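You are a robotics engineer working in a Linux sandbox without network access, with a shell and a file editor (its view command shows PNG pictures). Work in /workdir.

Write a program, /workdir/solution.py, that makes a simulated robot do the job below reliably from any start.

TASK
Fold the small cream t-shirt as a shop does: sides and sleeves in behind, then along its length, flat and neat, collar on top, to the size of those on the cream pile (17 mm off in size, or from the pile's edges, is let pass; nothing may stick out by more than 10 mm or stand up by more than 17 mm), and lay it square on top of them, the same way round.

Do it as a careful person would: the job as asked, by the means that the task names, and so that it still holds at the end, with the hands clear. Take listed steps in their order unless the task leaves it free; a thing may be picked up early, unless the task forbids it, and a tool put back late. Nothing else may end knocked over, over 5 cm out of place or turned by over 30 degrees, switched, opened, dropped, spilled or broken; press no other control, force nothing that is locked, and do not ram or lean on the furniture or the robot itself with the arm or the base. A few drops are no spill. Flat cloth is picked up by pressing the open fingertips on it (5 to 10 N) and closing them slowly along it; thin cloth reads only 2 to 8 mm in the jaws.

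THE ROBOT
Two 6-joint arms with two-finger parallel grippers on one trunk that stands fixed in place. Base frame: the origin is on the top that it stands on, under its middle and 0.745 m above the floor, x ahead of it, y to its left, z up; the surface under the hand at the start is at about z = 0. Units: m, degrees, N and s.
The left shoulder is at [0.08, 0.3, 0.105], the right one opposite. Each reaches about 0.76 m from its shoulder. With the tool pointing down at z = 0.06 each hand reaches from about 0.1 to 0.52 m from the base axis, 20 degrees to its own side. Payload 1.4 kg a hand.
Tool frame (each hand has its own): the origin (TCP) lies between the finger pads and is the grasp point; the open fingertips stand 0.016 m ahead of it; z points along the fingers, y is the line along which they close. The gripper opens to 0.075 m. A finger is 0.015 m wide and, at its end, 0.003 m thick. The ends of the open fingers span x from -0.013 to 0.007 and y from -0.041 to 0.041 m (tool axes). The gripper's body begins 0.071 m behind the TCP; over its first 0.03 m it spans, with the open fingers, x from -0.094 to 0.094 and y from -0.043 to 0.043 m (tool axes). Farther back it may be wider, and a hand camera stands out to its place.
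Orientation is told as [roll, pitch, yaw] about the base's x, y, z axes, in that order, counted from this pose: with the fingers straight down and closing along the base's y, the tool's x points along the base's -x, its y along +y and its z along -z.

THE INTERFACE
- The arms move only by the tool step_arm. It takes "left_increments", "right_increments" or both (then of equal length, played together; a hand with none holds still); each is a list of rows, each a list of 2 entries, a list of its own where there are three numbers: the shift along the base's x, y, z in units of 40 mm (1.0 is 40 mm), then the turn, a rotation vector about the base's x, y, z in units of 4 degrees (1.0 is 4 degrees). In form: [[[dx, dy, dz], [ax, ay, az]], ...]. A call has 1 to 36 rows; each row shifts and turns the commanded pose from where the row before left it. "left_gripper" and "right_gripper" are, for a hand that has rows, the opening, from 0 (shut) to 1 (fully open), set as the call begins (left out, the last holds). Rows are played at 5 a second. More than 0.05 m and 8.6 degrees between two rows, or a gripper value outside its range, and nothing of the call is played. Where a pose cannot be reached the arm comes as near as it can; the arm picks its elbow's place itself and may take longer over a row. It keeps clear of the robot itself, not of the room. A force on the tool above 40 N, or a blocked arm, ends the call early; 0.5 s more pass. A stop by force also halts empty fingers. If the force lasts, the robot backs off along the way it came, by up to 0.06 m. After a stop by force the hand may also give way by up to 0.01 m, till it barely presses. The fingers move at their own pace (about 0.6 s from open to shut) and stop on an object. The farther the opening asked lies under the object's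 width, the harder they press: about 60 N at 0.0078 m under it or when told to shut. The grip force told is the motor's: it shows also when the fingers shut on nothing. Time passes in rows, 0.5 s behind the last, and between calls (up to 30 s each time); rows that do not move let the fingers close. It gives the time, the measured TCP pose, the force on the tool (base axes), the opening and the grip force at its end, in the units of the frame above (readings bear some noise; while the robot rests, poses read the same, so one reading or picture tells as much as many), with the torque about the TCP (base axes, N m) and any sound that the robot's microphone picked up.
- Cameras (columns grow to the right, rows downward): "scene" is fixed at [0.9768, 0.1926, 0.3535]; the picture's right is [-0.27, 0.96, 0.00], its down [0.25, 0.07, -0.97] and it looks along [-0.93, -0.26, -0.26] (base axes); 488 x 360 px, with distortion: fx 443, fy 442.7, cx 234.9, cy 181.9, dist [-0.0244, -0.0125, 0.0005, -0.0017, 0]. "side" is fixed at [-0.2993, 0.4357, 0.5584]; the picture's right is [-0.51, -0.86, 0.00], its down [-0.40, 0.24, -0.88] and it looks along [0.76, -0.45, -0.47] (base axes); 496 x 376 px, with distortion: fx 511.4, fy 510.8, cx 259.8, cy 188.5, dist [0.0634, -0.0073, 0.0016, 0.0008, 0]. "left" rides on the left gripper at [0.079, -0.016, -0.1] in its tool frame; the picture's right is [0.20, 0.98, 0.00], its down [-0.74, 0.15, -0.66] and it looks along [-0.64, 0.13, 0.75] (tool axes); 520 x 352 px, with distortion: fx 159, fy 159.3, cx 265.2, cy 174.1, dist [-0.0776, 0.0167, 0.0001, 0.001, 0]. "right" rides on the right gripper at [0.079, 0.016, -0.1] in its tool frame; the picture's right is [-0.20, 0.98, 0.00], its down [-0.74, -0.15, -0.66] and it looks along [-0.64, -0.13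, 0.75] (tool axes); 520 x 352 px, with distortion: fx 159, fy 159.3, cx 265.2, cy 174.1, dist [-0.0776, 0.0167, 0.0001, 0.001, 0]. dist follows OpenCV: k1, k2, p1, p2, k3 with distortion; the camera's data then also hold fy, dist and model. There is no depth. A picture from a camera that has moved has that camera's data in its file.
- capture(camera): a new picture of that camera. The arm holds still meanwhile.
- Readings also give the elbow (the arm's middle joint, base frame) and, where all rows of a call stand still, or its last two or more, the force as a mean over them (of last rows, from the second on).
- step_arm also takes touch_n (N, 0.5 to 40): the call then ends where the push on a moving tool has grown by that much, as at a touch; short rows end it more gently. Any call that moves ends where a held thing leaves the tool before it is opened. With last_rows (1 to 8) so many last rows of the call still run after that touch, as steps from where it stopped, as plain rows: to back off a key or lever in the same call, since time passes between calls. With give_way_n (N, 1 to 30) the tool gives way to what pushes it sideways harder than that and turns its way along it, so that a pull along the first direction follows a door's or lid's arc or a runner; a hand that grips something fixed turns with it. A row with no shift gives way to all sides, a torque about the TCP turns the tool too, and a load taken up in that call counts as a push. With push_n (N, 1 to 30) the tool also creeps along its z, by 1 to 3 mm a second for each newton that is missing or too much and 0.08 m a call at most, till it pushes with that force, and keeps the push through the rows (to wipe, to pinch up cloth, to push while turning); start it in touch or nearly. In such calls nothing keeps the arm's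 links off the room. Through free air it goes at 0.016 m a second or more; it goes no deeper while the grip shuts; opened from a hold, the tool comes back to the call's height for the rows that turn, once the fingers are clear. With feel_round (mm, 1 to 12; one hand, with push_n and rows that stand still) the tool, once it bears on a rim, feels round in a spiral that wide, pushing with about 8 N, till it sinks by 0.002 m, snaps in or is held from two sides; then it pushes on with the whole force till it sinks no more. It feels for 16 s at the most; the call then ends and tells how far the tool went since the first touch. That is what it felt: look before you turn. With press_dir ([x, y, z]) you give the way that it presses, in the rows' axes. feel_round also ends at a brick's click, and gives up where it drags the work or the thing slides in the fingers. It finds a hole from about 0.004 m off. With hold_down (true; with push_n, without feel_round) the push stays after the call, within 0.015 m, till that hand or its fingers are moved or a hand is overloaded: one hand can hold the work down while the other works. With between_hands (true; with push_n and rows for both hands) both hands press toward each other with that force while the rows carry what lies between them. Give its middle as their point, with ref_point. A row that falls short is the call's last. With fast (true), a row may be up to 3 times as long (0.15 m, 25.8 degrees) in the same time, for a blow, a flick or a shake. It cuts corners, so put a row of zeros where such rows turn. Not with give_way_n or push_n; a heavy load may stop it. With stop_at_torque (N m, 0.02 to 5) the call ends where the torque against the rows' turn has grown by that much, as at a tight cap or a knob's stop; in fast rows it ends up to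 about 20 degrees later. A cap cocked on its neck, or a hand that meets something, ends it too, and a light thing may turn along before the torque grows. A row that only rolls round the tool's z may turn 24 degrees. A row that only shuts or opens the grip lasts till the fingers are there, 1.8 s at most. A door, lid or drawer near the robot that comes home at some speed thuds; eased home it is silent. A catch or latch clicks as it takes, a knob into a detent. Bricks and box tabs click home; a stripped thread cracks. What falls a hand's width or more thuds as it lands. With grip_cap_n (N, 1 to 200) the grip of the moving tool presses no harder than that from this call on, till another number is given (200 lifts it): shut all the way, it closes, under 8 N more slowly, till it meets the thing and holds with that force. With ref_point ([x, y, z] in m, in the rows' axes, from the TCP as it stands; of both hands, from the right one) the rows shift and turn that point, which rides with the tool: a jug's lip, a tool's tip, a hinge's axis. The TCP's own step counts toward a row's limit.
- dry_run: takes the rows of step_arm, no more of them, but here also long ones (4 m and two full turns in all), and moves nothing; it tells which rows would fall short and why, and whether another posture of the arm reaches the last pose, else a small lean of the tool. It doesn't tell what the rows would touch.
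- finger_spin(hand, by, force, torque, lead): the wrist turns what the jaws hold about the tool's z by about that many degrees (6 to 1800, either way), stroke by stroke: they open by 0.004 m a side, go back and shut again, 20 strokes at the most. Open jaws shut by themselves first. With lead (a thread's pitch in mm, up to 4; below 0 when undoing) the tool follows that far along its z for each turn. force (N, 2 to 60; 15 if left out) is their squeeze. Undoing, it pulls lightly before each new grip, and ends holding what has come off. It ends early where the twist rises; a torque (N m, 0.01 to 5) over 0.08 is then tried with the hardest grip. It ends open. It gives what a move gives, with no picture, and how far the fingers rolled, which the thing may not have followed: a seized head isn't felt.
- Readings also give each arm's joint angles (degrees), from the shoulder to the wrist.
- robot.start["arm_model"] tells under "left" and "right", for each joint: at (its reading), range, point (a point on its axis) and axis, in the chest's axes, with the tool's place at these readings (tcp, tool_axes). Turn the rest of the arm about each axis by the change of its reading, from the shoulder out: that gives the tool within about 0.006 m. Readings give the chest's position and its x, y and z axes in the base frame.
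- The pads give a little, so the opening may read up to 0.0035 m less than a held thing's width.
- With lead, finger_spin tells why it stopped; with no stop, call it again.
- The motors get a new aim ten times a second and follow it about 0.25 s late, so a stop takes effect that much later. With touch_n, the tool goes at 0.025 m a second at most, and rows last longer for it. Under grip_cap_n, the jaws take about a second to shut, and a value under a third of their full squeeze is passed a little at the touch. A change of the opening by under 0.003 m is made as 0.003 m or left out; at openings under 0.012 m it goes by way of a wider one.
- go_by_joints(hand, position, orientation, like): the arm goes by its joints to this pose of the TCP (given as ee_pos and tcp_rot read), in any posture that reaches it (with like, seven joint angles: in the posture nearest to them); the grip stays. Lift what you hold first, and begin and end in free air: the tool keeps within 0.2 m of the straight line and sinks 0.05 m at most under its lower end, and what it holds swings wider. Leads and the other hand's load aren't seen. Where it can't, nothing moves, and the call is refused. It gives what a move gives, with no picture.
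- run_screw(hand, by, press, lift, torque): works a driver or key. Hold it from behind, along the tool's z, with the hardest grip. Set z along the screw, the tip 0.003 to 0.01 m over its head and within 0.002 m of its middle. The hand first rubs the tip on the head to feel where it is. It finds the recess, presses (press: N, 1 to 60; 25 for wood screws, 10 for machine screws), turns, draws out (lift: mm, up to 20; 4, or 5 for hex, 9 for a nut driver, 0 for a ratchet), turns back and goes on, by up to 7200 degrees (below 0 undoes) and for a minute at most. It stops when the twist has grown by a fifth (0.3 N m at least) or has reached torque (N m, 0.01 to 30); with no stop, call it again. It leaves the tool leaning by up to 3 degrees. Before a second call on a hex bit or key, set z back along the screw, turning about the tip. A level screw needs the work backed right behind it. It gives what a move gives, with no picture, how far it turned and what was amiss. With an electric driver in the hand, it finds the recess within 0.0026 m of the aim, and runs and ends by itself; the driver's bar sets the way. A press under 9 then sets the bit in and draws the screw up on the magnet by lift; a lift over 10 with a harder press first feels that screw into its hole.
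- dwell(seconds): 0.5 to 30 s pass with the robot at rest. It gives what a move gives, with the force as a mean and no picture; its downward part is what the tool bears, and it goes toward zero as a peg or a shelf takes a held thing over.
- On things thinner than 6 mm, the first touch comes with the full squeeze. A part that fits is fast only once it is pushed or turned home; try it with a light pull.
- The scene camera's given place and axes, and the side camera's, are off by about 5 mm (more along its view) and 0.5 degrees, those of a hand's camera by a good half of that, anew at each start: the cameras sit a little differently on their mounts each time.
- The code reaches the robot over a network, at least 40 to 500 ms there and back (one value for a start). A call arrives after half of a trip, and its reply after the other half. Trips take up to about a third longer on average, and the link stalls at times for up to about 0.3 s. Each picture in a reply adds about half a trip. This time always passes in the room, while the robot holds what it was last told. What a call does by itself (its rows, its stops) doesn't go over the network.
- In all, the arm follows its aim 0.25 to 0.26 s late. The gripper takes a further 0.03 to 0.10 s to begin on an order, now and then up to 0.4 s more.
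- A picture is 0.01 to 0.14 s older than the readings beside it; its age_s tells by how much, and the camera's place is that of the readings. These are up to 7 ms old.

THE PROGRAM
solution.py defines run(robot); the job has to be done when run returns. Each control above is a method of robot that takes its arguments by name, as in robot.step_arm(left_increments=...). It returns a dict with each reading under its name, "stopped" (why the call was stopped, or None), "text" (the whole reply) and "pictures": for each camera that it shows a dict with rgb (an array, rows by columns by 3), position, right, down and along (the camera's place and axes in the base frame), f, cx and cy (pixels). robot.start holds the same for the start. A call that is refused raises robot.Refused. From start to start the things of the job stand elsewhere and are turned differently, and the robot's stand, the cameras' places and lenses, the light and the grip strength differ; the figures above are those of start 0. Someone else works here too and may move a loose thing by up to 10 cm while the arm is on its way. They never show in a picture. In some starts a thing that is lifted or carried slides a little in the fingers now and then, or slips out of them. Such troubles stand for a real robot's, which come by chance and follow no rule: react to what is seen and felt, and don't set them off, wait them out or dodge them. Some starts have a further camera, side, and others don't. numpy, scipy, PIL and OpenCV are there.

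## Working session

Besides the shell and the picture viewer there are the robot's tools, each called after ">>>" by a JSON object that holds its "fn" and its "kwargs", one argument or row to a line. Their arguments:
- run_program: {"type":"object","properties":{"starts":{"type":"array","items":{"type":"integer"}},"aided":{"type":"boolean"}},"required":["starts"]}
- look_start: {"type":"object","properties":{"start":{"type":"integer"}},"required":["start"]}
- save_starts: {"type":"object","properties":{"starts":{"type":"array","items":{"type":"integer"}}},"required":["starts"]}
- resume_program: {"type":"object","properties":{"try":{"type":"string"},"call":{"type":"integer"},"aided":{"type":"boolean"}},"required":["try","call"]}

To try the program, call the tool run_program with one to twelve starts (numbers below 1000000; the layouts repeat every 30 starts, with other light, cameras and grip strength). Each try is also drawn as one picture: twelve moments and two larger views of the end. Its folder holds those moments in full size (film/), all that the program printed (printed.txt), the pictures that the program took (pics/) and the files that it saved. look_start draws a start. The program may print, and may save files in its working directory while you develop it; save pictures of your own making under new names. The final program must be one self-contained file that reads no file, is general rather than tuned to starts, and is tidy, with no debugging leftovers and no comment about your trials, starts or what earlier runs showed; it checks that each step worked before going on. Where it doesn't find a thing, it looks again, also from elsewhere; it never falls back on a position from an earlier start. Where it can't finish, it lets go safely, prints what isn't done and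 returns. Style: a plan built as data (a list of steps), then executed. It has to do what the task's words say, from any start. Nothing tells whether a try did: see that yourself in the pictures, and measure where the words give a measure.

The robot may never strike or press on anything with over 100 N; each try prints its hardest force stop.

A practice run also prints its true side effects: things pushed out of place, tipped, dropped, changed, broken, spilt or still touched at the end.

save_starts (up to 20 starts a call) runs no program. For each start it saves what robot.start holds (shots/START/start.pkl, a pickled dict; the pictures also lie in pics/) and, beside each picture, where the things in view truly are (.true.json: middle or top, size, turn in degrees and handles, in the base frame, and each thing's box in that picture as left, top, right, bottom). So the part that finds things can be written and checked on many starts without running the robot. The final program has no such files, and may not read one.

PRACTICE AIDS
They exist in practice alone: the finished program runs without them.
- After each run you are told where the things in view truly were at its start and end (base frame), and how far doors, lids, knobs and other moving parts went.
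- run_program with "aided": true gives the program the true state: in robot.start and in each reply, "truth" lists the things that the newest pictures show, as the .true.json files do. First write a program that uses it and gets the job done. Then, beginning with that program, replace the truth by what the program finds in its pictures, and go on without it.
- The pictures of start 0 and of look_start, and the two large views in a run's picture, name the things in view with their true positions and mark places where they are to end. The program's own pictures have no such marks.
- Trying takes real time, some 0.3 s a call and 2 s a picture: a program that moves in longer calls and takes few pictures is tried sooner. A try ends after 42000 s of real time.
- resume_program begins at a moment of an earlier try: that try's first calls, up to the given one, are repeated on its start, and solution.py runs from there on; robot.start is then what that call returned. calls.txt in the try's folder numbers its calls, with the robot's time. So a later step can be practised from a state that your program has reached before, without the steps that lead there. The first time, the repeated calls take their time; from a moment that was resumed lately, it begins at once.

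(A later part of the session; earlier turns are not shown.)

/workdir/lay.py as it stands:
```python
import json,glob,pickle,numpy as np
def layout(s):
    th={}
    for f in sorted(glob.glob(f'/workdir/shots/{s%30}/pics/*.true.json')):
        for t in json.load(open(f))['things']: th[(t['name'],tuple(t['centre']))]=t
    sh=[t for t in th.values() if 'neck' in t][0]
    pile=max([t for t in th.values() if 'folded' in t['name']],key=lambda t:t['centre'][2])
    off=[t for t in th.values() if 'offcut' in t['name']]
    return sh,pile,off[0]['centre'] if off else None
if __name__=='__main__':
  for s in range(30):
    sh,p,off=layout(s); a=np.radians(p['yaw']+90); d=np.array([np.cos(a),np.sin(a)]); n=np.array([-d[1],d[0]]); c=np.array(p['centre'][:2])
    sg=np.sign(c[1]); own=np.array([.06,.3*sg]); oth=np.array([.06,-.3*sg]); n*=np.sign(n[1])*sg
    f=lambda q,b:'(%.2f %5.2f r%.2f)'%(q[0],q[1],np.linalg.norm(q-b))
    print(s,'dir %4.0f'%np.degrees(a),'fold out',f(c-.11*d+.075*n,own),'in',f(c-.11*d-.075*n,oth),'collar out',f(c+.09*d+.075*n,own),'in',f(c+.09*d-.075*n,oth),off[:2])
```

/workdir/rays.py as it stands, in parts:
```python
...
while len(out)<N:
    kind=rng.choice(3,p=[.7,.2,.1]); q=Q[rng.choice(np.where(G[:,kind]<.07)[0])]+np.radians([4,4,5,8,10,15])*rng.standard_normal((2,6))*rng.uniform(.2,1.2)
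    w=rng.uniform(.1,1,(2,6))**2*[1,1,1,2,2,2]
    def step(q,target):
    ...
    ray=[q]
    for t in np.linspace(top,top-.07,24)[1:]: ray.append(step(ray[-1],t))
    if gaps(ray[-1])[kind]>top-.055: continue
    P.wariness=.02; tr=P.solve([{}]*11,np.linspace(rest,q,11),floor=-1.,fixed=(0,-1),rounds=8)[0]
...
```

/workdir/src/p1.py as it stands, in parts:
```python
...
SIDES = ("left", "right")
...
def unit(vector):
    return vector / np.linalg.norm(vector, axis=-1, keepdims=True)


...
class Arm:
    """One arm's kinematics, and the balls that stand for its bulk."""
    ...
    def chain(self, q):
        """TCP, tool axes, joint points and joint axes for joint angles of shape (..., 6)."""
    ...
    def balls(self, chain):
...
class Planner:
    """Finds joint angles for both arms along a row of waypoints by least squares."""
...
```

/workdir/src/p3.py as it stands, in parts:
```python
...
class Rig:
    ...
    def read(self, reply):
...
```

>>> {"fn": "run_program", "kwargs": {
  "starts": [1,6],
  "aided": true
}}

```text
start 1: the program ran to its end; ended at 269 s after 700 calls; force stops 0; side effects: none; picture: runs/010_start1/film.png
truly, at the start (base frame, m): small cream t-shirt middle [0.431, -0.182, 0.002], its own corners (two of the hem, then the upper outer ends) [[0.222, 0.012, 0.002], [0.181, -0.318, 0.002], [0.513, -0.446, 0.003], [0.576, 0.054, 0.003]], the middle of its top edge [0.632, -0.207, 0.002], 100% lying open; folded cream t-shirt middle [0.364, 0.249, 0.031], turned -106.0 degrees; folded cream t-shirt middle [0.36, 0.242, 0.01], turned -109.0 degrees; paper offcut middle [0.28, -0.63, 0.015], its own corners [[0.223, -0.595, 0.015], [0.218, -0.655, 0.015], [0.337, -0.665, 0.015], [0.342, -0.605, 0.015]],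 100% lying open
truly, at the end (base frame, m): small cream t-shirt middle [0.431, -0.182, 0.002], its own corners (two of the hem, then the upper outer ends) [[0.222, 0.012, 0.002], [0.181, -0.318, 0.002], [0.513, -0.446, 0.003], [0.576, 0.054, 0.003]], the middle of its top edge [0.632, -0.207, 0.002], 100% lying open; folded cream t-shirt middle [0.364, 0.249, 0.031], turned -106.0 degrees; folded cream t-shirt middle [0.36, 0.242, 0.01], turned -109.0 degrees; paper offcut middle [0.28, -0.63, 0.015], its own corners [[0.223, -0.595, 0.015], [0.218, -0.655, 0.015], [0.337, -0.665, 0.015], [0.342, -0.605, 0.015]], 100% lying open
700 every row is in reach

start 6: the program ran to its end; ended at 141 s after 700 calls; force stops 0; side effects: none; picture: runs/010_start6/film.png
truly, at the start (base frame, m): small cream t-shirt middle [0.44, -0.145, 0.002], its own corners (two of the hem, then the upper outer ends) [[0.22, 0.036, 0.002], [0.198, -0.296, 0.002], [0.537, -0.405, 0.003], [0.572, 0.099, 0.003]], the middle of its top edge [0.643, -0.159, 0.002], 100% lying open; folded cream t-shirt middle [0.252, 0.23, 0.031], turned -81.0 degrees; folded cream t-shirt middle [0.254, 0.227, 0.01], turned -83.0 degrees; paper offcut middle [0.28, -0.58, 0.015], its own corners [[0.223, -0.545, 0.015], [0.218, -0.605, 0.015], [0.337, -0.615, 0.015], [0.342, -0.555, 0.015]], 100% lying open; desk fan middle [0.702, -0.595, 0.215], turned -20.0 degrees
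truly, at the end (base frame, m): small cream t-shirt middle [0.44, -0.145, 0.002], its own corners (two of the hem, then the upper outer ends) [[0.22, 0.036, 0.002], [0.198, -0.296, 0.002], [0.537, -0.405, 0.003], [0.572, 0.099, 0.003]], the middle of its top edge [0.643, -0.159, 0.002], 100% lying open; folded cream t-shirt middle [0.252, 0.23, 0.031], turned -81.0 degrees; folded cream t-shirt middle [0.254, 0.227, 0.01], turned -83.0 degrees; paper offcut middle [0.28, -0.58, 0.015], its own corners [[0.223, -0.545, 0.015], [0.218, -0.605, 0.015], [0.337, -0.615, 0.015], [0.342, -0.555, 0.015]], 100% lying open; desk fan middle [0.702, -0.595, 0.215], turned -20.0 degrees
700 every row is in reach
```

```bash
cd /workdir && cat > colfit.py <<'E'
from sim import *
import re,glob,collections
from scipy.optimize import least_squares
S=[]; C=collections.Counter()
for f in glob.glob('runs/01[0-9]_start*/dry.pkl'):
    d=pickle.load(open(f,'rb')); A=[Arm(d['start'],h) for h in SIDES]
    for kind,path,t in d['out']:
        m=sorted((int(a),b) for a,b in re.findall(r'\(row (\d+): ([^;]*);',t))
        if t.startswith('REF'): C['ref']+=1; continue
        row,why=m[0] if m else (99,'none')
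        C[(int(kind),why,row<=10)]+=1
        if row<=10: continue
        if why=='none': q,lab=path[-1],0
        elif 'meet' in why: q,lab=(path[row]+path[row-1])/2,1
        else: q,lab=path[row-1],0
        S.append((kind,why,lab,[a.chain(x) for a,x in zip(A,q)],q))
if __name__=='__main__':
  for k,v in sorted(C.items(),key=str): print(k,v)
  r=Arm.RADII;w,f=Arm.WRIST,Arm.FOOT; R=collections.defaultdict(list)
  for kind,why,lab,ch,q in S:
    B=[a.balls(c) for a,c in zip(A,ch)]
    g=lambda a,b,ra,rb:(np.linalg.norm(a[:,None]-b,axis=-1)-ra[:,None]-rb)
    G=[g(*B,r,r),min([g(b[w:],b[:f],r[w:],r[:f]) for b in B],key=np.min),min([g(b[w:],Planner.MAST,r[w:],Planner.MAST_RADII) for b in B],key=np.min)][kind]
    ij=np.unravel_index(G.argmin(),G.shape); R[(int(kind),why,tuple(sorted(map(int,ij))) if kind==0 else tuple(map(int,ij)))].append(G.min()*1e3)
  for k,v in sorted(R.items(),key=str):
    if len(v)>7: print(k,len(v),np.percentile(v,[0,10,50,90,100]))
E
python colfit.py
```

```text
(0, "the arm would meet the robot's body", False) 10
(0, "the arm would meet the robot's body", True) 1
(0, 'none', False) 840
(0, 'the arm would meet the other arm', False) 192
(0, 'the arm would meet the other arm', True) 10
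(1, "the arm would meet the robot's body", False) 217
(1, 'none', False) 4
(2, "the arm would meet the robot's body", False) 95
(2, 'none', False) 28
(2, 'the arm would meet the other arm', True) 3
(0, 'none', (10, 10)) 59 [-20. -20. -20. -20. -18.]
(0, 'none', (10, 15)) 19 [-20. -20. -20. -20. -20.]
(0, 'none', (10, 16)) 15 [-20. -20. -20. -20. -20.]
(0, 'none', (10, 19)) 188 [-20. -20. -20. -20. -18.]
(0, 'none', (13, 16)) 11 [-20. -20. -20. -20. -20.]
(0, 'none', (13, 19)) 8 [-20. -20. -20. -19. -19.]
(0, 'none', (15, 16)) 8 [-20. -20. -20. -20. -20.]
(0, 'none', (15, 19)) 74 [-20. -20. -20. -20. -15.]
(0, 'none', (16, 19)) 53 [-20. -20. -20. -20. -19.]
(0, 'none', (3, 10)) 46 [-20. -20. -20. -20. -20.]
(0, 'none', (4, 10)) 25 [-20. -20. -20. -20. -20.]
(0, 'none', (5, 10)) 223 [-20. -20. -20. -20. -20.]
(0, 'none', (5, 19)) 14 [-20. -20. -20. -19. -17.]
(0, 'none', (5, 9)) 9 [-20. -20. -20. -20. -20.]
(0, 'none', (7, 10)) 20 [-20. -20. -20. -20. -20.]
(0, 'none', (8, 10)) 8 [-20. -20. -20. -20. -20.]
(0, 'the arm would meet the other arm', (10, 10)) 10 [-9. -7.  3.  9. 12.]
(0, 'the arm would meet the other arm', (10, 19)) 13 [-6.  1. 18. 27. 30.]
(0, 'the arm would meet the other arm', (3, 10)) 32 [12. 15. 18. 21. 27.]
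(0, 'the arm would meet the other arm', (4, 10)) 23 [21. 22. 24. 30. 30.]
(0, 'the arm would meet the other arm', (5, 10)) 65 [-0. 18. 24. 33. 45.]
(0, 'the arm would meet the other arm', (5, 19)) 10 [-18.  -8.   5.  27.  30.]
(1, "the arm would meet the robot's body", (3, 1)) 76 [-14.  -2.  17.  25.  28.]
(1, "the arm would meet the robot's body", (4, 1)) 50 [15. 21. 24. 26. 28.]
(1, "the arm would meet the robot's body", (5, 1)) 22 [18. 22. 29. 35. 37.]
(1, "the arm would meet the robot's body", (6, 1)) 29 [ 9. 20. 24. 31. 37.]
(1, "the arm would meet the robot's body", (9, 2)) 34 [-19. -15.  -2.   8.  15.]
(2, "the arm would meet the robot's body", (5, 0)) 18 [ 2.  5. 14. 22. 24.]
(2, "the arm would meet the robot's body", (6, 0)) 47 [ 2.  5. 15. 27. 30.]
(2, "the arm would meet the robot's body", (6, 2)) 8 [ 3.  7. 10. 20. 24.]
(2, 'none', (0, 5)) 8 [-20. -20. -20. -19. -17.]
```

```bash
cd /workdir && python - <<'E'
import pickle,collections,re
d=pickle.load(open('runs/010_start1/dry.pkl','rb'))['out']+pickle.load(open('runs/010_start6/dry.pkl','rb'))['out']
C=collections.Counter(re.sub(r'[-\d.]+,? ?','',t)[:330] for k,p,t in d if k==0)
for t,n in C.most_common(7): print(n,t)
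print([t for k,p,t in d if k==0 and 'other' in t][:3])
print(''.join('X' if 'other' in t else '.' for k,p,t in d if k==0))
E
```

```text
840 every row is in reach
90 left hand would fall short: row (row : the arm would meet the other arm; short by m and degrees; another posture of the arm reaches the last pose)
79 right hand would fall short: row (row : the arm would meet the other arm; short by m and degrees; another posture of the arm reaches the last pose)
11 right hand would fall short: row (row : the arm would meet the other arm; short by m and degrees; no clear posture reaches the last pose from here)
9 left hand would fall short: row (row : the arm would meet the other arm; short by m and degrees; no clear posture reaches the last pose from here; it does with the tool turned by [] degrees about the base axes)
7 left hand would fall short: row (row : the arm would meet the other arm; short by m and degrees; another posture of the arm reaches the last pose)
right hand would fall short: row (row : the arm would meet the other arm; short by m and degrees; another posture of the arm reaches the last pose)
5 left hand would fall short: row (row : the arm would meet the robot's body; short by m and degrees; no clear posture reaches the last pose from here)
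['left hand would fall short: row 23 (row 23: the arm would meet the other arm; short by 0.003 m and 0.0 degrees; another posture of the arm reaches the last pose)\nright hand would fall short: row 22, 23 (row 22: the arm would meet the other arm; short by 0.005 m and 0.0 degrees; another posture of the arm reaches the last pose)', 'left hand would fall short: row 20 (row 20: the arm would meet the other arm; short by 0.004 m and 1.0 degrees; another posture of the arm reaches the last pose)', 'right hand would fall short: row 19 (row 19: the arm would meet the other arm; short by 0.005 m and 0.0 degrees; another posture of the arm reaches the last pose)']
......X........................X......X..............X......X....XX.XXX.......X.X....X......X.X....X......X....X...XX..........XX.....X.....X............X.XX.X.X.X.......X...X...X....X..........X........X..............XX.........X....XX.X.X.......XXX.........XX.XX.X....XX.........X.X..X.X....X....X................X.............X...XX.......X......X.X...X..X.X......XX...X.X...X....X........X...........XX............XX.XX.......................X.............X.XX.....X.....X..........X....X.....................X.....X.....X...X..X..................XXX.X......X.X........X...X...........XXX......X.....X....XX....X.X...X........X.......X..X...............X.X...X......XX..XX.X........X...........X...X..........X..X.......X.X..XX...X..XX......X.X..................X.X..X.......X..X....X..........X..............XX........X...X....X.......X...X.X.........X....X..X.....XX..X...X.X.X....XXX..X.........XX..X........XX........XX........X....X............X..X...XX...XXXX.....X....X......X.X.X......X.....X....X..X.X......X.X....XXXX............X.X.X.....
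```

```bash
cd /workdir && sed -i 's/    w=rng.uniform(.1,1,(2,6))\*\*2\*\[1,1,1,2,2,2\]/    w=rng.uniform(.1,1,(2,6))**2*[1,1,1,2,2,2]\n    if kind==0: w[rng.integers(2)]=0/' rays.py && sed -i 's/p=\[.7,.2,.1\]/p=[.8,.13,.07]/; s/top-.07,24/top-.085,24/; s/top-.055/top-.07/' rays.py && export OMP_NUM_THREADS=1 OPENBLAS_NUM_THREADS=1; (timeout 500 python rays.py 0 1000 .055 & timeout 500 python rays.py 1 1000 .055 ; wait)
```

```text
14842 [8373  783 1088] [-24.   5.   4.]
14842 [8373  783 1088] [-24.   5.   4.]
```

>>> {"fn": "run_program", "kwargs": {
  "starts": [9,12],
  "aided": true
}}

```text
start 9: the program ran to its end; ended at 47 s after 1000 calls; force stops 0; side effects: none; picture: runs/011_start9/film.png
truly, at the start (base frame, m): small cream t-shirt middle [0.396, -0.146, 0.002], its own corners (two of the hem, then the upper outer ends) [[0.183, 0.044, 0.002], [0.148, -0.287, 0.002], [0.483, -0.408, 0.003], [0.537, 0.093, 0.003]], the middle of its top edge [0.598, -0.167, 0.002], 100% lying open; folded cream t-shirt middle [0.305, 0.273, 0.031], turned -83.0 degrees; folded cream t-shirt middle [0.307, 0.269, 0.01], turned -85.0 degrees; paper offcut middle [0.28, -0.58, 0.015], its own corners [[0.223, -0.545, 0.015], [0.218, -0.605, 0.015], [0.337, -0.615, 0.015], [0.342, -0.555, 0.015]], 100% lying open; desk fan middle [0.702, -0.595, 0.215], turned -20.0 degrees
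truly, at the end (base frame, m): small cream t-shirt middle [0.396, -0.146, 0.002], its own corners (two of the hem, then the upper outer ends) [[0.183, 0.044, 0.002], [0.148, -0.287, 0.002], [0.483, -0.408, 0.003], [0.537, 0.093, 0.003]], the middle of its top edge [0.598, -0.167, 0.002], 100% lying open; folded cream t-shirt middle [0.305, 0.273, 0.031], turned -83.0 degrees; folded cream t-shirt middle [0.307, 0.269, 0.01], turned -85.0 degrees; paper offcut middle [0.28, -0.58, 0.015], its own corners [[0.223, -0.545, 0.015], [0.218, -0.605, 0.015], [0.337, -0.615, 0.015], [0.342, -0.555, 0.015]], 100% lying open; desk fan middle [0.702, -0.595, 0.215], turned -20.0 degrees
1000 left hand would fall short: row 17, 18, 19, 20, 21, 22, 23, 24, 25, 26, 27, 28, 29, 30, 31, 32, 33 (row 17: the arm would meet the other arm; short by 0.006 m and 1.0 degrees; another posture of the arm reaches the last pose)

start 12: the program ran to its end; ended at 235 s after 1000 calls; force stops 0; side effects: none; picture: runs/011_start12/film.png
truly, at the start (base frame, m): small cream t-shirt middle [0.319, 0.065, 0.002], its own corners (two of the hem, then the upper outer ends) [[0.552, -0.1, 0.002], [0.549, 0.233, 0.002], [0.202, 0.316, 0.003], [0.206, -0.188, 0.003]], the middle of its top edge [0.116, 0.064, 0.002], 100% lying open; folded cream t-shirt middle [0.375, -0.373, 0.031], turned 98.0 degrees; folded cream t-shirt middle [0.373, -0.37, 0.01], turned 96.0 degrees; paper offcut middle [0.37, 0.53, 0.015], its own corners [[0.427, 0.495, 0.015], [0.432, 0.555, 0.015], [0.313, 0.565, 0.015], [0.308, 0.505, 0.015]], 100% lying open; blank watercolour sheet middle [0.355, 0.68, 0.015], its own corners [[0.445, 0.625, 0.015], [0.439, 0.744, 0.015], [0.265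, 0.735, 0.015], [0.271, 0.616, 0.015]], 100% lying open
truly, at the end (base frame, m): small cream t-shirt middle [0.319, 0.065, 0.002], its own corners (two of the hem, then the upper outer ends) [[0.552, -0.1, 0.002], [0.549, 0.233, 0.002], [0.202, 0.316, 0.003], [0.206, -0.188, 0.003]], the middle of its top edge [0.116, 0.064, 0.002], 100% lying open; folded cream t-shirt middle [0.375, -0.373, 0.031], turned 98.0 degrees; folded cream t-shirt middle [0.373, -0.37, 0.01], turned 96.0 degrees; paper offcut middle [0.37, 0.53, 0.015], its own corners [[0.427, 0.495, 0.015], [0.432, 0.555, 0.015], [0.313, 0.565, 0.015], [0.308, 0.505, 0.015]], 100% lying open; blank watercolour sheet middle [0.355, 0.68, 0.015], its own corners [[0.445, 0.625, 0.015], [0.439, 0.744, 0.015], [0.265, 0.735, 0.015], [0.271, 0.616, 0.015]], 100% lying open
1000 right hand would fall short: row 23, 24, 25, 26, 27, 28, 29, 30, 31, 32, 33 (row 23: the arm would meet the other arm; short by 0.004 m and 1.0 degrees; another posture of the arm reaches the last pose)
```

```bash
cd /workdir && sed -i "s/        if row<=10: continue/        if row<=10 or (kind==0 and '010_' in f): continue/" colfit.py && python colfit.py | tail -32
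```

```text
(0, 'none', (14, 19)) 10 [-30. -30. -30. -29. -28.]
(0, 'none', (15, 19)) 109 [-30. -30. -30. -27. -17.]
(0, 'none', (16, 19)) 96 [-30. -30. -30. -26. -17.]
(0, 'the arm would meet the other arm', (10, 10)) 131 [-10.  -6.   2.  13.  24.]
(0, 'the arm would meet the other arm', (10, 15)) 19 [ 5. 14. 31. 36. 49.]
(0, 'the arm would meet the other arm', (10, 16)) 27 [ 2. 11. 27. 38. 46.]
(0, 'the arm would meet the other arm', (10, 19)) 306 [-28. -11.   9.  20.  35.]
(0, 'the arm would meet the other arm', (15, 16)) 10 [-28. -28.  -6.  13.  16.]
(0, 'the arm would meet the other arm', (16, 16)) 14 [-28. -27.  -9.  15.  24.]
(0, 'the arm would meet the other arm', (2, 10)) 9 [13. 13. 16. 21. 24.]
(0, 'the arm would meet the other arm', (3, 10)) 115 [-2. 13. 16. 20. 31.]
(0, 'the arm would meet the other arm', (4, 10)) 122 [-2. 20. 24. 28. 35.]
(0, 'the arm would meet the other arm', (5, 10)) 423 [ 5. 20. 24. 38. 53.]
(0, 'the arm would meet the other arm', (5, 19)) 32 [-13.  -9.   1.  16.  27.]
(0, 'the arm would meet the other arm', (5, 9)) 24 [ 9. 10. 16. 24. 35.]
(0, 'the arm would meet the other arm', (7, 10)) 45 [ 1.  7. 35. 46. 50.]
(0, 'the arm would meet the other arm', (7, 9)) 13 [16. 16. 20. 33. 35.]
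(0, 'the arm would meet the other arm', (8, 10)) 15 [ 5.  5.  9. 16. 35.]
(0, 'the arm would meet the other arm', (9, 10)) 16 [16. 16. 20. 25. 31.]
(1, "the arm would meet the robot's body", (3, 1)) 140 [-19.  -5.  16.  25.  28.]
(1, "the arm would meet the robot's body", (4, 1)) 91 [-6. 18. 24. 26. 31.]
(1, "the arm would meet the robot's body", (5, 1)) 43 [16. 18. 27. 35. 37.]
(1, "the arm would meet the robot's body", (6, 1)) 57 [ 9. 21. 26. 35. 37.]
(1, "the arm would meet the robot's body", (9, 1)) 9 [-13. -13.  -3.  13.  16.]
(1, "the arm would meet the robot's body", (9, 2)) 70 [-21. -15.  -2.   5.  15.]
(2, "the arm would meet the robot's body", (0, 3)) 11 [-15. -13.   1.  16.  18.]
(2, "the arm would meet the robot's body", (5, 0)) 39 [ 2.  5. 16. 24. 27.]
(2, "the arm would meet the robot's body", (6, 0)) 90 [ 1.  5. 12. 27. 30.]
(2, "the arm would meet the robot's body", (6, 2)) 20 [-6.  1. 10. 21. 35.]
(2, "the arm would meet the robot's body", (9, 2)) 8 [-24. -22. -17. -12. -10.]
(2, 'none', (0, 5)) 10 [-30. -30. -20. -20. -17.]
(2, 'none', (9, 3)) 12 [-30. -30. -25. -20. -14.]
```

```bash
cd /workdir && cat > colfit2.py <<'E'
from colfit import *
def frames(a,chain):
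    tcp,tool,points,axes=chain; piv=axes[:5]*np.array([a.sign,1,1,1,a.sign])[:,None]; ac=unit(np.cross(piv,np.diff(points,axis=0)))
    return np.concatenate([np.stack([piv,np.cross(ac,piv),ac],-1),tool[None],np.eye(3)[None]]),np.vstack([points[:5],tcp,[0,0,0]])
F=np.array([[frames(a,c)[0] for a,c in zip(A,s[3])] for s in S]); O=np.array([[frames(a,c)[1] for a,c in zip(A,s[3])] for s in S])*1e3; lab=np.array([s[2] for s in S])
B0=np.array([[0,29,0,0,55],[1,18,0,0,52],[1,-18,0,0,52],[1,0,66,0,42],[1,0,132,0,38],[1,0,198,0,42],[1,18,264,0,52],[1,-18,264,0,52],
 [2,0,14,-58,48],[2,0,75,-45,45],[2,0,135,-30,42],[2,0,195,-15,42],[2,0,252,0,46],
 [3,0,30,0,40],[3,0,84,0,44],[3,0,95,25,40],[3,0,95,-25,40],[4,-38,0,0,38],[4,-39,40,0,40],
 [5,0,0,4,14],[5,-9,0,-40,30],[5,-62,15,-80,28],[5,-62,-15,-80,28],[5,-25,15,-80,30],[5,-25,-15,-80,30],[5,35,0,-115,14],[5,79,0,-100,16],
 [6,0,0,30,70]]+[[6,-.05*z,0,z,33] for z in (90,150,210,270,330)],float)
L=B0[:,0].astype(int); n=len(L); X=B0[:,1:].copy()
own=(L[:,None]>=3)&(L[:,None]<6)&((L<=1)|(L==6)); other=(L[:,None]<6)&(L<6)
mask=np.block([[own,other],[np.zeros((n,n),bool),own]]); I,J=np.where(mask)
FL=F[:,:,L].reshape(len(S),2*n,3,3); OL=O[:,:,L].reshape(len(S),2*n,3)
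def gaps(X,i,j):
    X2=np.vstack([X,X]); P=OL+np.einsum('sbij,bj->sbi',FL,X2[:,:3]); s=np.arange(len(S))[:,None]; D=P[s,i]-P[s,j]; d=np.linalg.norm(D,axis=-1); return d-X2[i,3]-X2[j,3],D/d[...,None]
m=np.zeros_like(X); v=m.copy(); s=np.arange(len(S))[:,None]; T=1200
for it in range(T):
    if it%60==0:
        g=gaps(X,I[None],J[None])[0]; k=np.argsort(g,1)[:,:24]; i,j=I[k],J[k]
    g,U=gaps(X,i,j); tau=5*(1-it/T)+.3; w=np.exp(-(g-g.min(1,keepdims=True))/tau); w/=w.sum(1,keepdims=True); e=(w*g).sum(1)+3*lab
    e=np.where(lab==1,e,np.minimum(e,0)); c=(np.clip(e,-4,6)*np.where(e>0,1.5,1))[:,None]*w
    G=np.zeros((2*n,4))
    for idx,sg in ((i,1),(j,-1)):
        np.add.at(G,idx,np.concatenate([sg*np.einsum('skij,ski->skj',FL[s,idx],U),-np.ones(U.shape[:2]+(1,))],-1)*c[...,None])
    G=G[:n]+G[n:]+.6*(X-B0[:,1:]); m=.9*m+.1*G; v=.99*v+.01*G*G; X-=.35*(1.02-it/T)*m/np.sqrt(v/(1-.99**(it+1))+1e-6)
g=gaps(X,I[None],J[None])[0]; e=g.min(1); kind=np.array([x[0] for x in S]); k=g.argmin(1)
for kk in range(3): print(kk,np.percentile(e[(lab==1)&(kind==kk)],[0,1,10,50,90,99,100]),np.percentile(e[(lab==0)&(kind==kk)],[0,10,50]))
use=np.bincount(np.r_[I[k],J[k]]%n,minlength=n)
for b,x,u in zip(B0,X,use): print(b,x,u)
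np.save('v/balls.npy',np.column_stack([L,X]))
E
time python colfit2.py
```

```text
0 [-35. -22. -11.  -4.   1.  11.  18.] [-45.  -3.   7.]
1 [-32. -14.  -8.  -4.   0.   5.   8.] [-30. -27. -13.]
2 [-15. -13. -10.  -4.   2.   7.  19.] [-15.  -8.   0.]
[ 0. 29.  0.  0. 55.] [29. -0.  0. 54.] 1
[ 1. 18.  0.  0. 52.] [ 26.  -2. -11.  54.] 37
[  1. -18.   0.   0.  52.] [-7.  9.  7. 53.] 295
[ 1.  0. 66.  0. 42.] [24. 72.  7. 31.] 73
[  1.   0. 132.   0.  38.] [ -1. 134.  -8.  41.] 153
[  1.   0. 198.   0.  42.] [  1. 206.   1.  50.] 188
[  1.  18. 264.   0.  52.] [ 22. 249.  -3.  40.] 183
[  1. -18. 264.   0.  52.] [-17. 271.  -3.  51.] 38
[  2.   0.  14. -58.  48.] [ 34.  34. -49.  57.] 262
[  2.   0.  75. -45.  45.] [-15.  67. -44.  59.] 6
[  2.   0. 135. -30.  42.] [ -1. 135. -31.  40.] 7
[  2.   0. 195. -15.  42.] [ -1. 193. -17.  41.] 12
[  2.   0. 252.   0.  46.] [ -3. 248.   3.  52.] 36
[ 3.  0. 30.  0. 40.] [ 3. 20.  1. 51.] 64
[ 3.  0. 84.  0. 44.] [ -3.  77. -28.  36.] 514
[ 3.  0. 95. 25. 40.] [ 8. 86. 25. 36.] 39
[  3.   0.  95. -25.  40.] [  1.  96. -15.  39.] 735
[  4. -38.   0.   0.  38.] [-46.  -2.   6.  42.] 47
[  4. -39.  40.   0.  40.] [-31.  27.  -6.  23.] 20
[ 5.  0.  0.  4. 14.] [-2. 30.  7.  8.] 99
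[  5.  -9.   0. -40.  30.] [ -5. -29. -23.  18.] 142
[  5. -62.  15. -80.  28.] [-79.  38. -56.  14.] 250
[  5. -62. -15. -80.  28.] [-83. -46. -66.  14.] 355
[  5. -25.  15. -80.  30.] [ -8.  44. -64.  20.] 86
[  5. -25. -15. -80.  30.] [ -4. -38. -65.  22.] 37
[   5.   35.    0. -115.   14.] [  29.  -16. -121.    6.] 66
[   5.   79.    0. -100.   16.] [  92.    8. -105.   15.] 647
[ 6.  0.  0. 30. 70.] [-7. -0. 24. 65.] 109
[ 6. -4.  0. 90. 33.] [-9. -2. 86. 43.] 58
[  6.  -8.   0. 150.  33.] [-18.  -5. 138.  28.] 32
[  6. -10.   0. 210.  33.] [-10.   4. 191.  15.] 27
[  6. -14.   0. 270.  33.] [-18.  11. 259.  15.] 11
[  6. -16.   0. 330.  33.] [-31.   1. 327.  16.] 11
real	0m31.515s
user	0m29.613s
sys	0m1.490s
```

```bash
cd /workdir && python - <<'E'
s=open('colfit2.py').read()
s=s.replace("    return np.concatenate([np.stack([piv,np.cross(ac,piv),ac],-1),tool[None],np.eye(3)[None]])","    Fr=np.stack([piv,np.cross(ac,piv),ac],-1)\n    if 'y' in V: tool=tool*[1,a.sign,1]\n    if 'm' in V: Fr[1:4,:,0]*=a.sign; Fr[4,:,2]*=a.sign\n    return np.concatenate([Fr,tool[None],np.eye(3)[None]])")
s=s.replace("def frames","V=sys.argv[1]\ndef frames").replace("for b,x,u in zip(B0,X,use): print(b,x,u)","print(V,np.abs(e+3)[lab==1].mean().round(2))").replace("'v/balls.npy'","'v/balls%s.npy'%V")
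open('colfit2.py','w').write(s)
E
export OMP_NUM_THREADS=1 OPENBLAS_NUM_THREADS=1; (python colfit2.py y & python colfit2.py ym; wait); (python colfit2.py n & python colfit2.py m; wait)
```

```text
0 [-21. -15.  -8.  -4.   0.   6.  16.] [-38.  -2.   9.]
1 [-14. -12.  -7.  -4.   0.   3.   7.] [-9. -8. -6.]
2 [-17. -13.  -8.  -4.   1.   5.   6.] [-13.  -7.  -0.]
y 2.74
0 [-20. -14.  -8.  -4.   0.   7.  17.] [-37.  -2.   7.]
1 [-13. -12.  -7.  -3.  -0.   3.   5.] [-8. -7. -5.]
2 [-17. -13.  -8.  -4.   1.   4.   8.] [-13.  -5.   1.]
ym 2.71
0 [-30. -20. -10.  -4.   1.   9.  23.] [-40.  -3.   7.]
1 [-32. -16.  -9.  -4.   0.   4.  11.] [-22. -21. -11.]
2 [-17. -12.  -9.  -4.   1.   7.  15.] [-16.  -9.   1.]
m 3.57
0 [-35. -22. -11.  -4.   1.  11.  18.] [-45.  -3.   7.]
1 [-32. -14.  -8.  -4.   0.   5.   8.] [-30. -27. -13.]
2 [-15. -13. -10.  -4.   2.   7.  19.] [-15.  -8.   0.]
n 3.65
```

```bash
cd /workdir && sed -i 's/^print(V,np/for b,x,u in zip(B0,X,use): print(int(b[0]),x,u,end="; ")\nprint(V,np/' colfit2.py && python - <<'E'
s=open('/workdir/colfit2.py').read()
a=s.index('B0=np.array'); b=s.index('L=B0[:,0]')
s=s[:a]+'''B0=np.array([[0,29,0,0,55],[1,18,0,0,52],[1,-18,0,0,52],[1,0,66,0,42],[1,0,132,0,40],[1,0,198,0,46],[1,18,264,0,50],[1,-18,264,0,50],
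 [2,20,25,-55,52],[2,-20,25,-55,52],[2,0,85,-42,48],[2,0,140,-30,42],[2,0,195,-15,42],[2,0,252,0,50],
 [3,0,20,0,48],[3,0,84,-25,38],[3,0,90,20,38],[4,-42,0,0,40],[4,-35,35,0,35],
 [5,-3,0,0,14],[5,-3,34,0,10],[5,-3,-34,0,10],[5,-9,0,-40,30],[5,-75,35,-70,18],[5,-75,-35,-70,18],[5,-10,35,-70,22],[5,-10,-35,-70,22],[5,40,-10,-115,12],[5,85,-16,-105,16],
 [6,0,0,30,68]]+[[6,-.05*z,0,z,33] for z in (90,150,210,270,330)],float)
'''+s[b:]
s=s.replace('+.6*(X-B0[:,1:])','+2*(X-B0[:,1:])')
open('/workdir/colfit2.py','w').write(s)
E
python colfit2.py y
```

```text
0 [-25. -16. -10.  -4.   1.   6.  20.] [-33.  -3.   6.]
1 [-15. -11.  -6.  -3.  -1.   4.   5.] [-9. -9. -5.]
2 [-17. -13.  -9.  -4.   1.   6.   9.] [-19.  -9.  -2.]
0 [29.  0. -0. 55.] 1; 1 [14. 17.  1. 53.] 80; 1 [-5.  6. -1. 57.] 247; 1 [ 2. 67. -2. 45.] 46; 1 [ -1. 120.  -2.  40.] 162; 1 [ -0. 199.   2.  48.] 208; 1 [  9. 257.  -3.  53.] 223; 1 [-14. 262.   1.  48.] 18; 2 [ 28.  35. -43.  59.] 230; 2 [-26.  31. -48.  60.] 20; 2 [ -1.  85. -42.  47.] 2; 2 [  1. 141. -31.  40.] 10; 2 [ -4. 195. -14.  42.] 10; 2 [ -1. 251.   4.  53.] 81; 3 [-1. 19. -1. 44.] 13; 3 [ -1.  87. -24.  40.] 1299; 3 [-0. 86. 20. 31.] 11; 4 [-42.   3.   1.  37.] 27; 4 [-32.  27.  -4.  25.] 119; 5 [-6. -0. -1.  5.] 10; 5 [-3. 33.  7.  8.] 102; 5 [ -4. -33.   6.   8.] 102; 5 [-12.  -5. -37.  16.] 26; 5 [-86.  46. -61.  11.] 234; 5 [-83. -45. -62.  14.] 280; 5 [ -7.  46. -63.  19.] 75; 5 [ -9. -44. -66.  22.] 49; 5 [  34.  -13. -124.    6.] 61; 5 [  92.  -17. -115.   13.] 646; 6 [-6. -2. 24. 62.] 103; 6 [-6. -2. 85. 40.] 63; 6 [-17.  -4. 141.  28.] 33; 6 [-17.   0. 200.  18.] 24; 6 [-21.   3. 264.  19.] 12; 6 [-27.   1. 328.  22.] 13; y 3.14
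```

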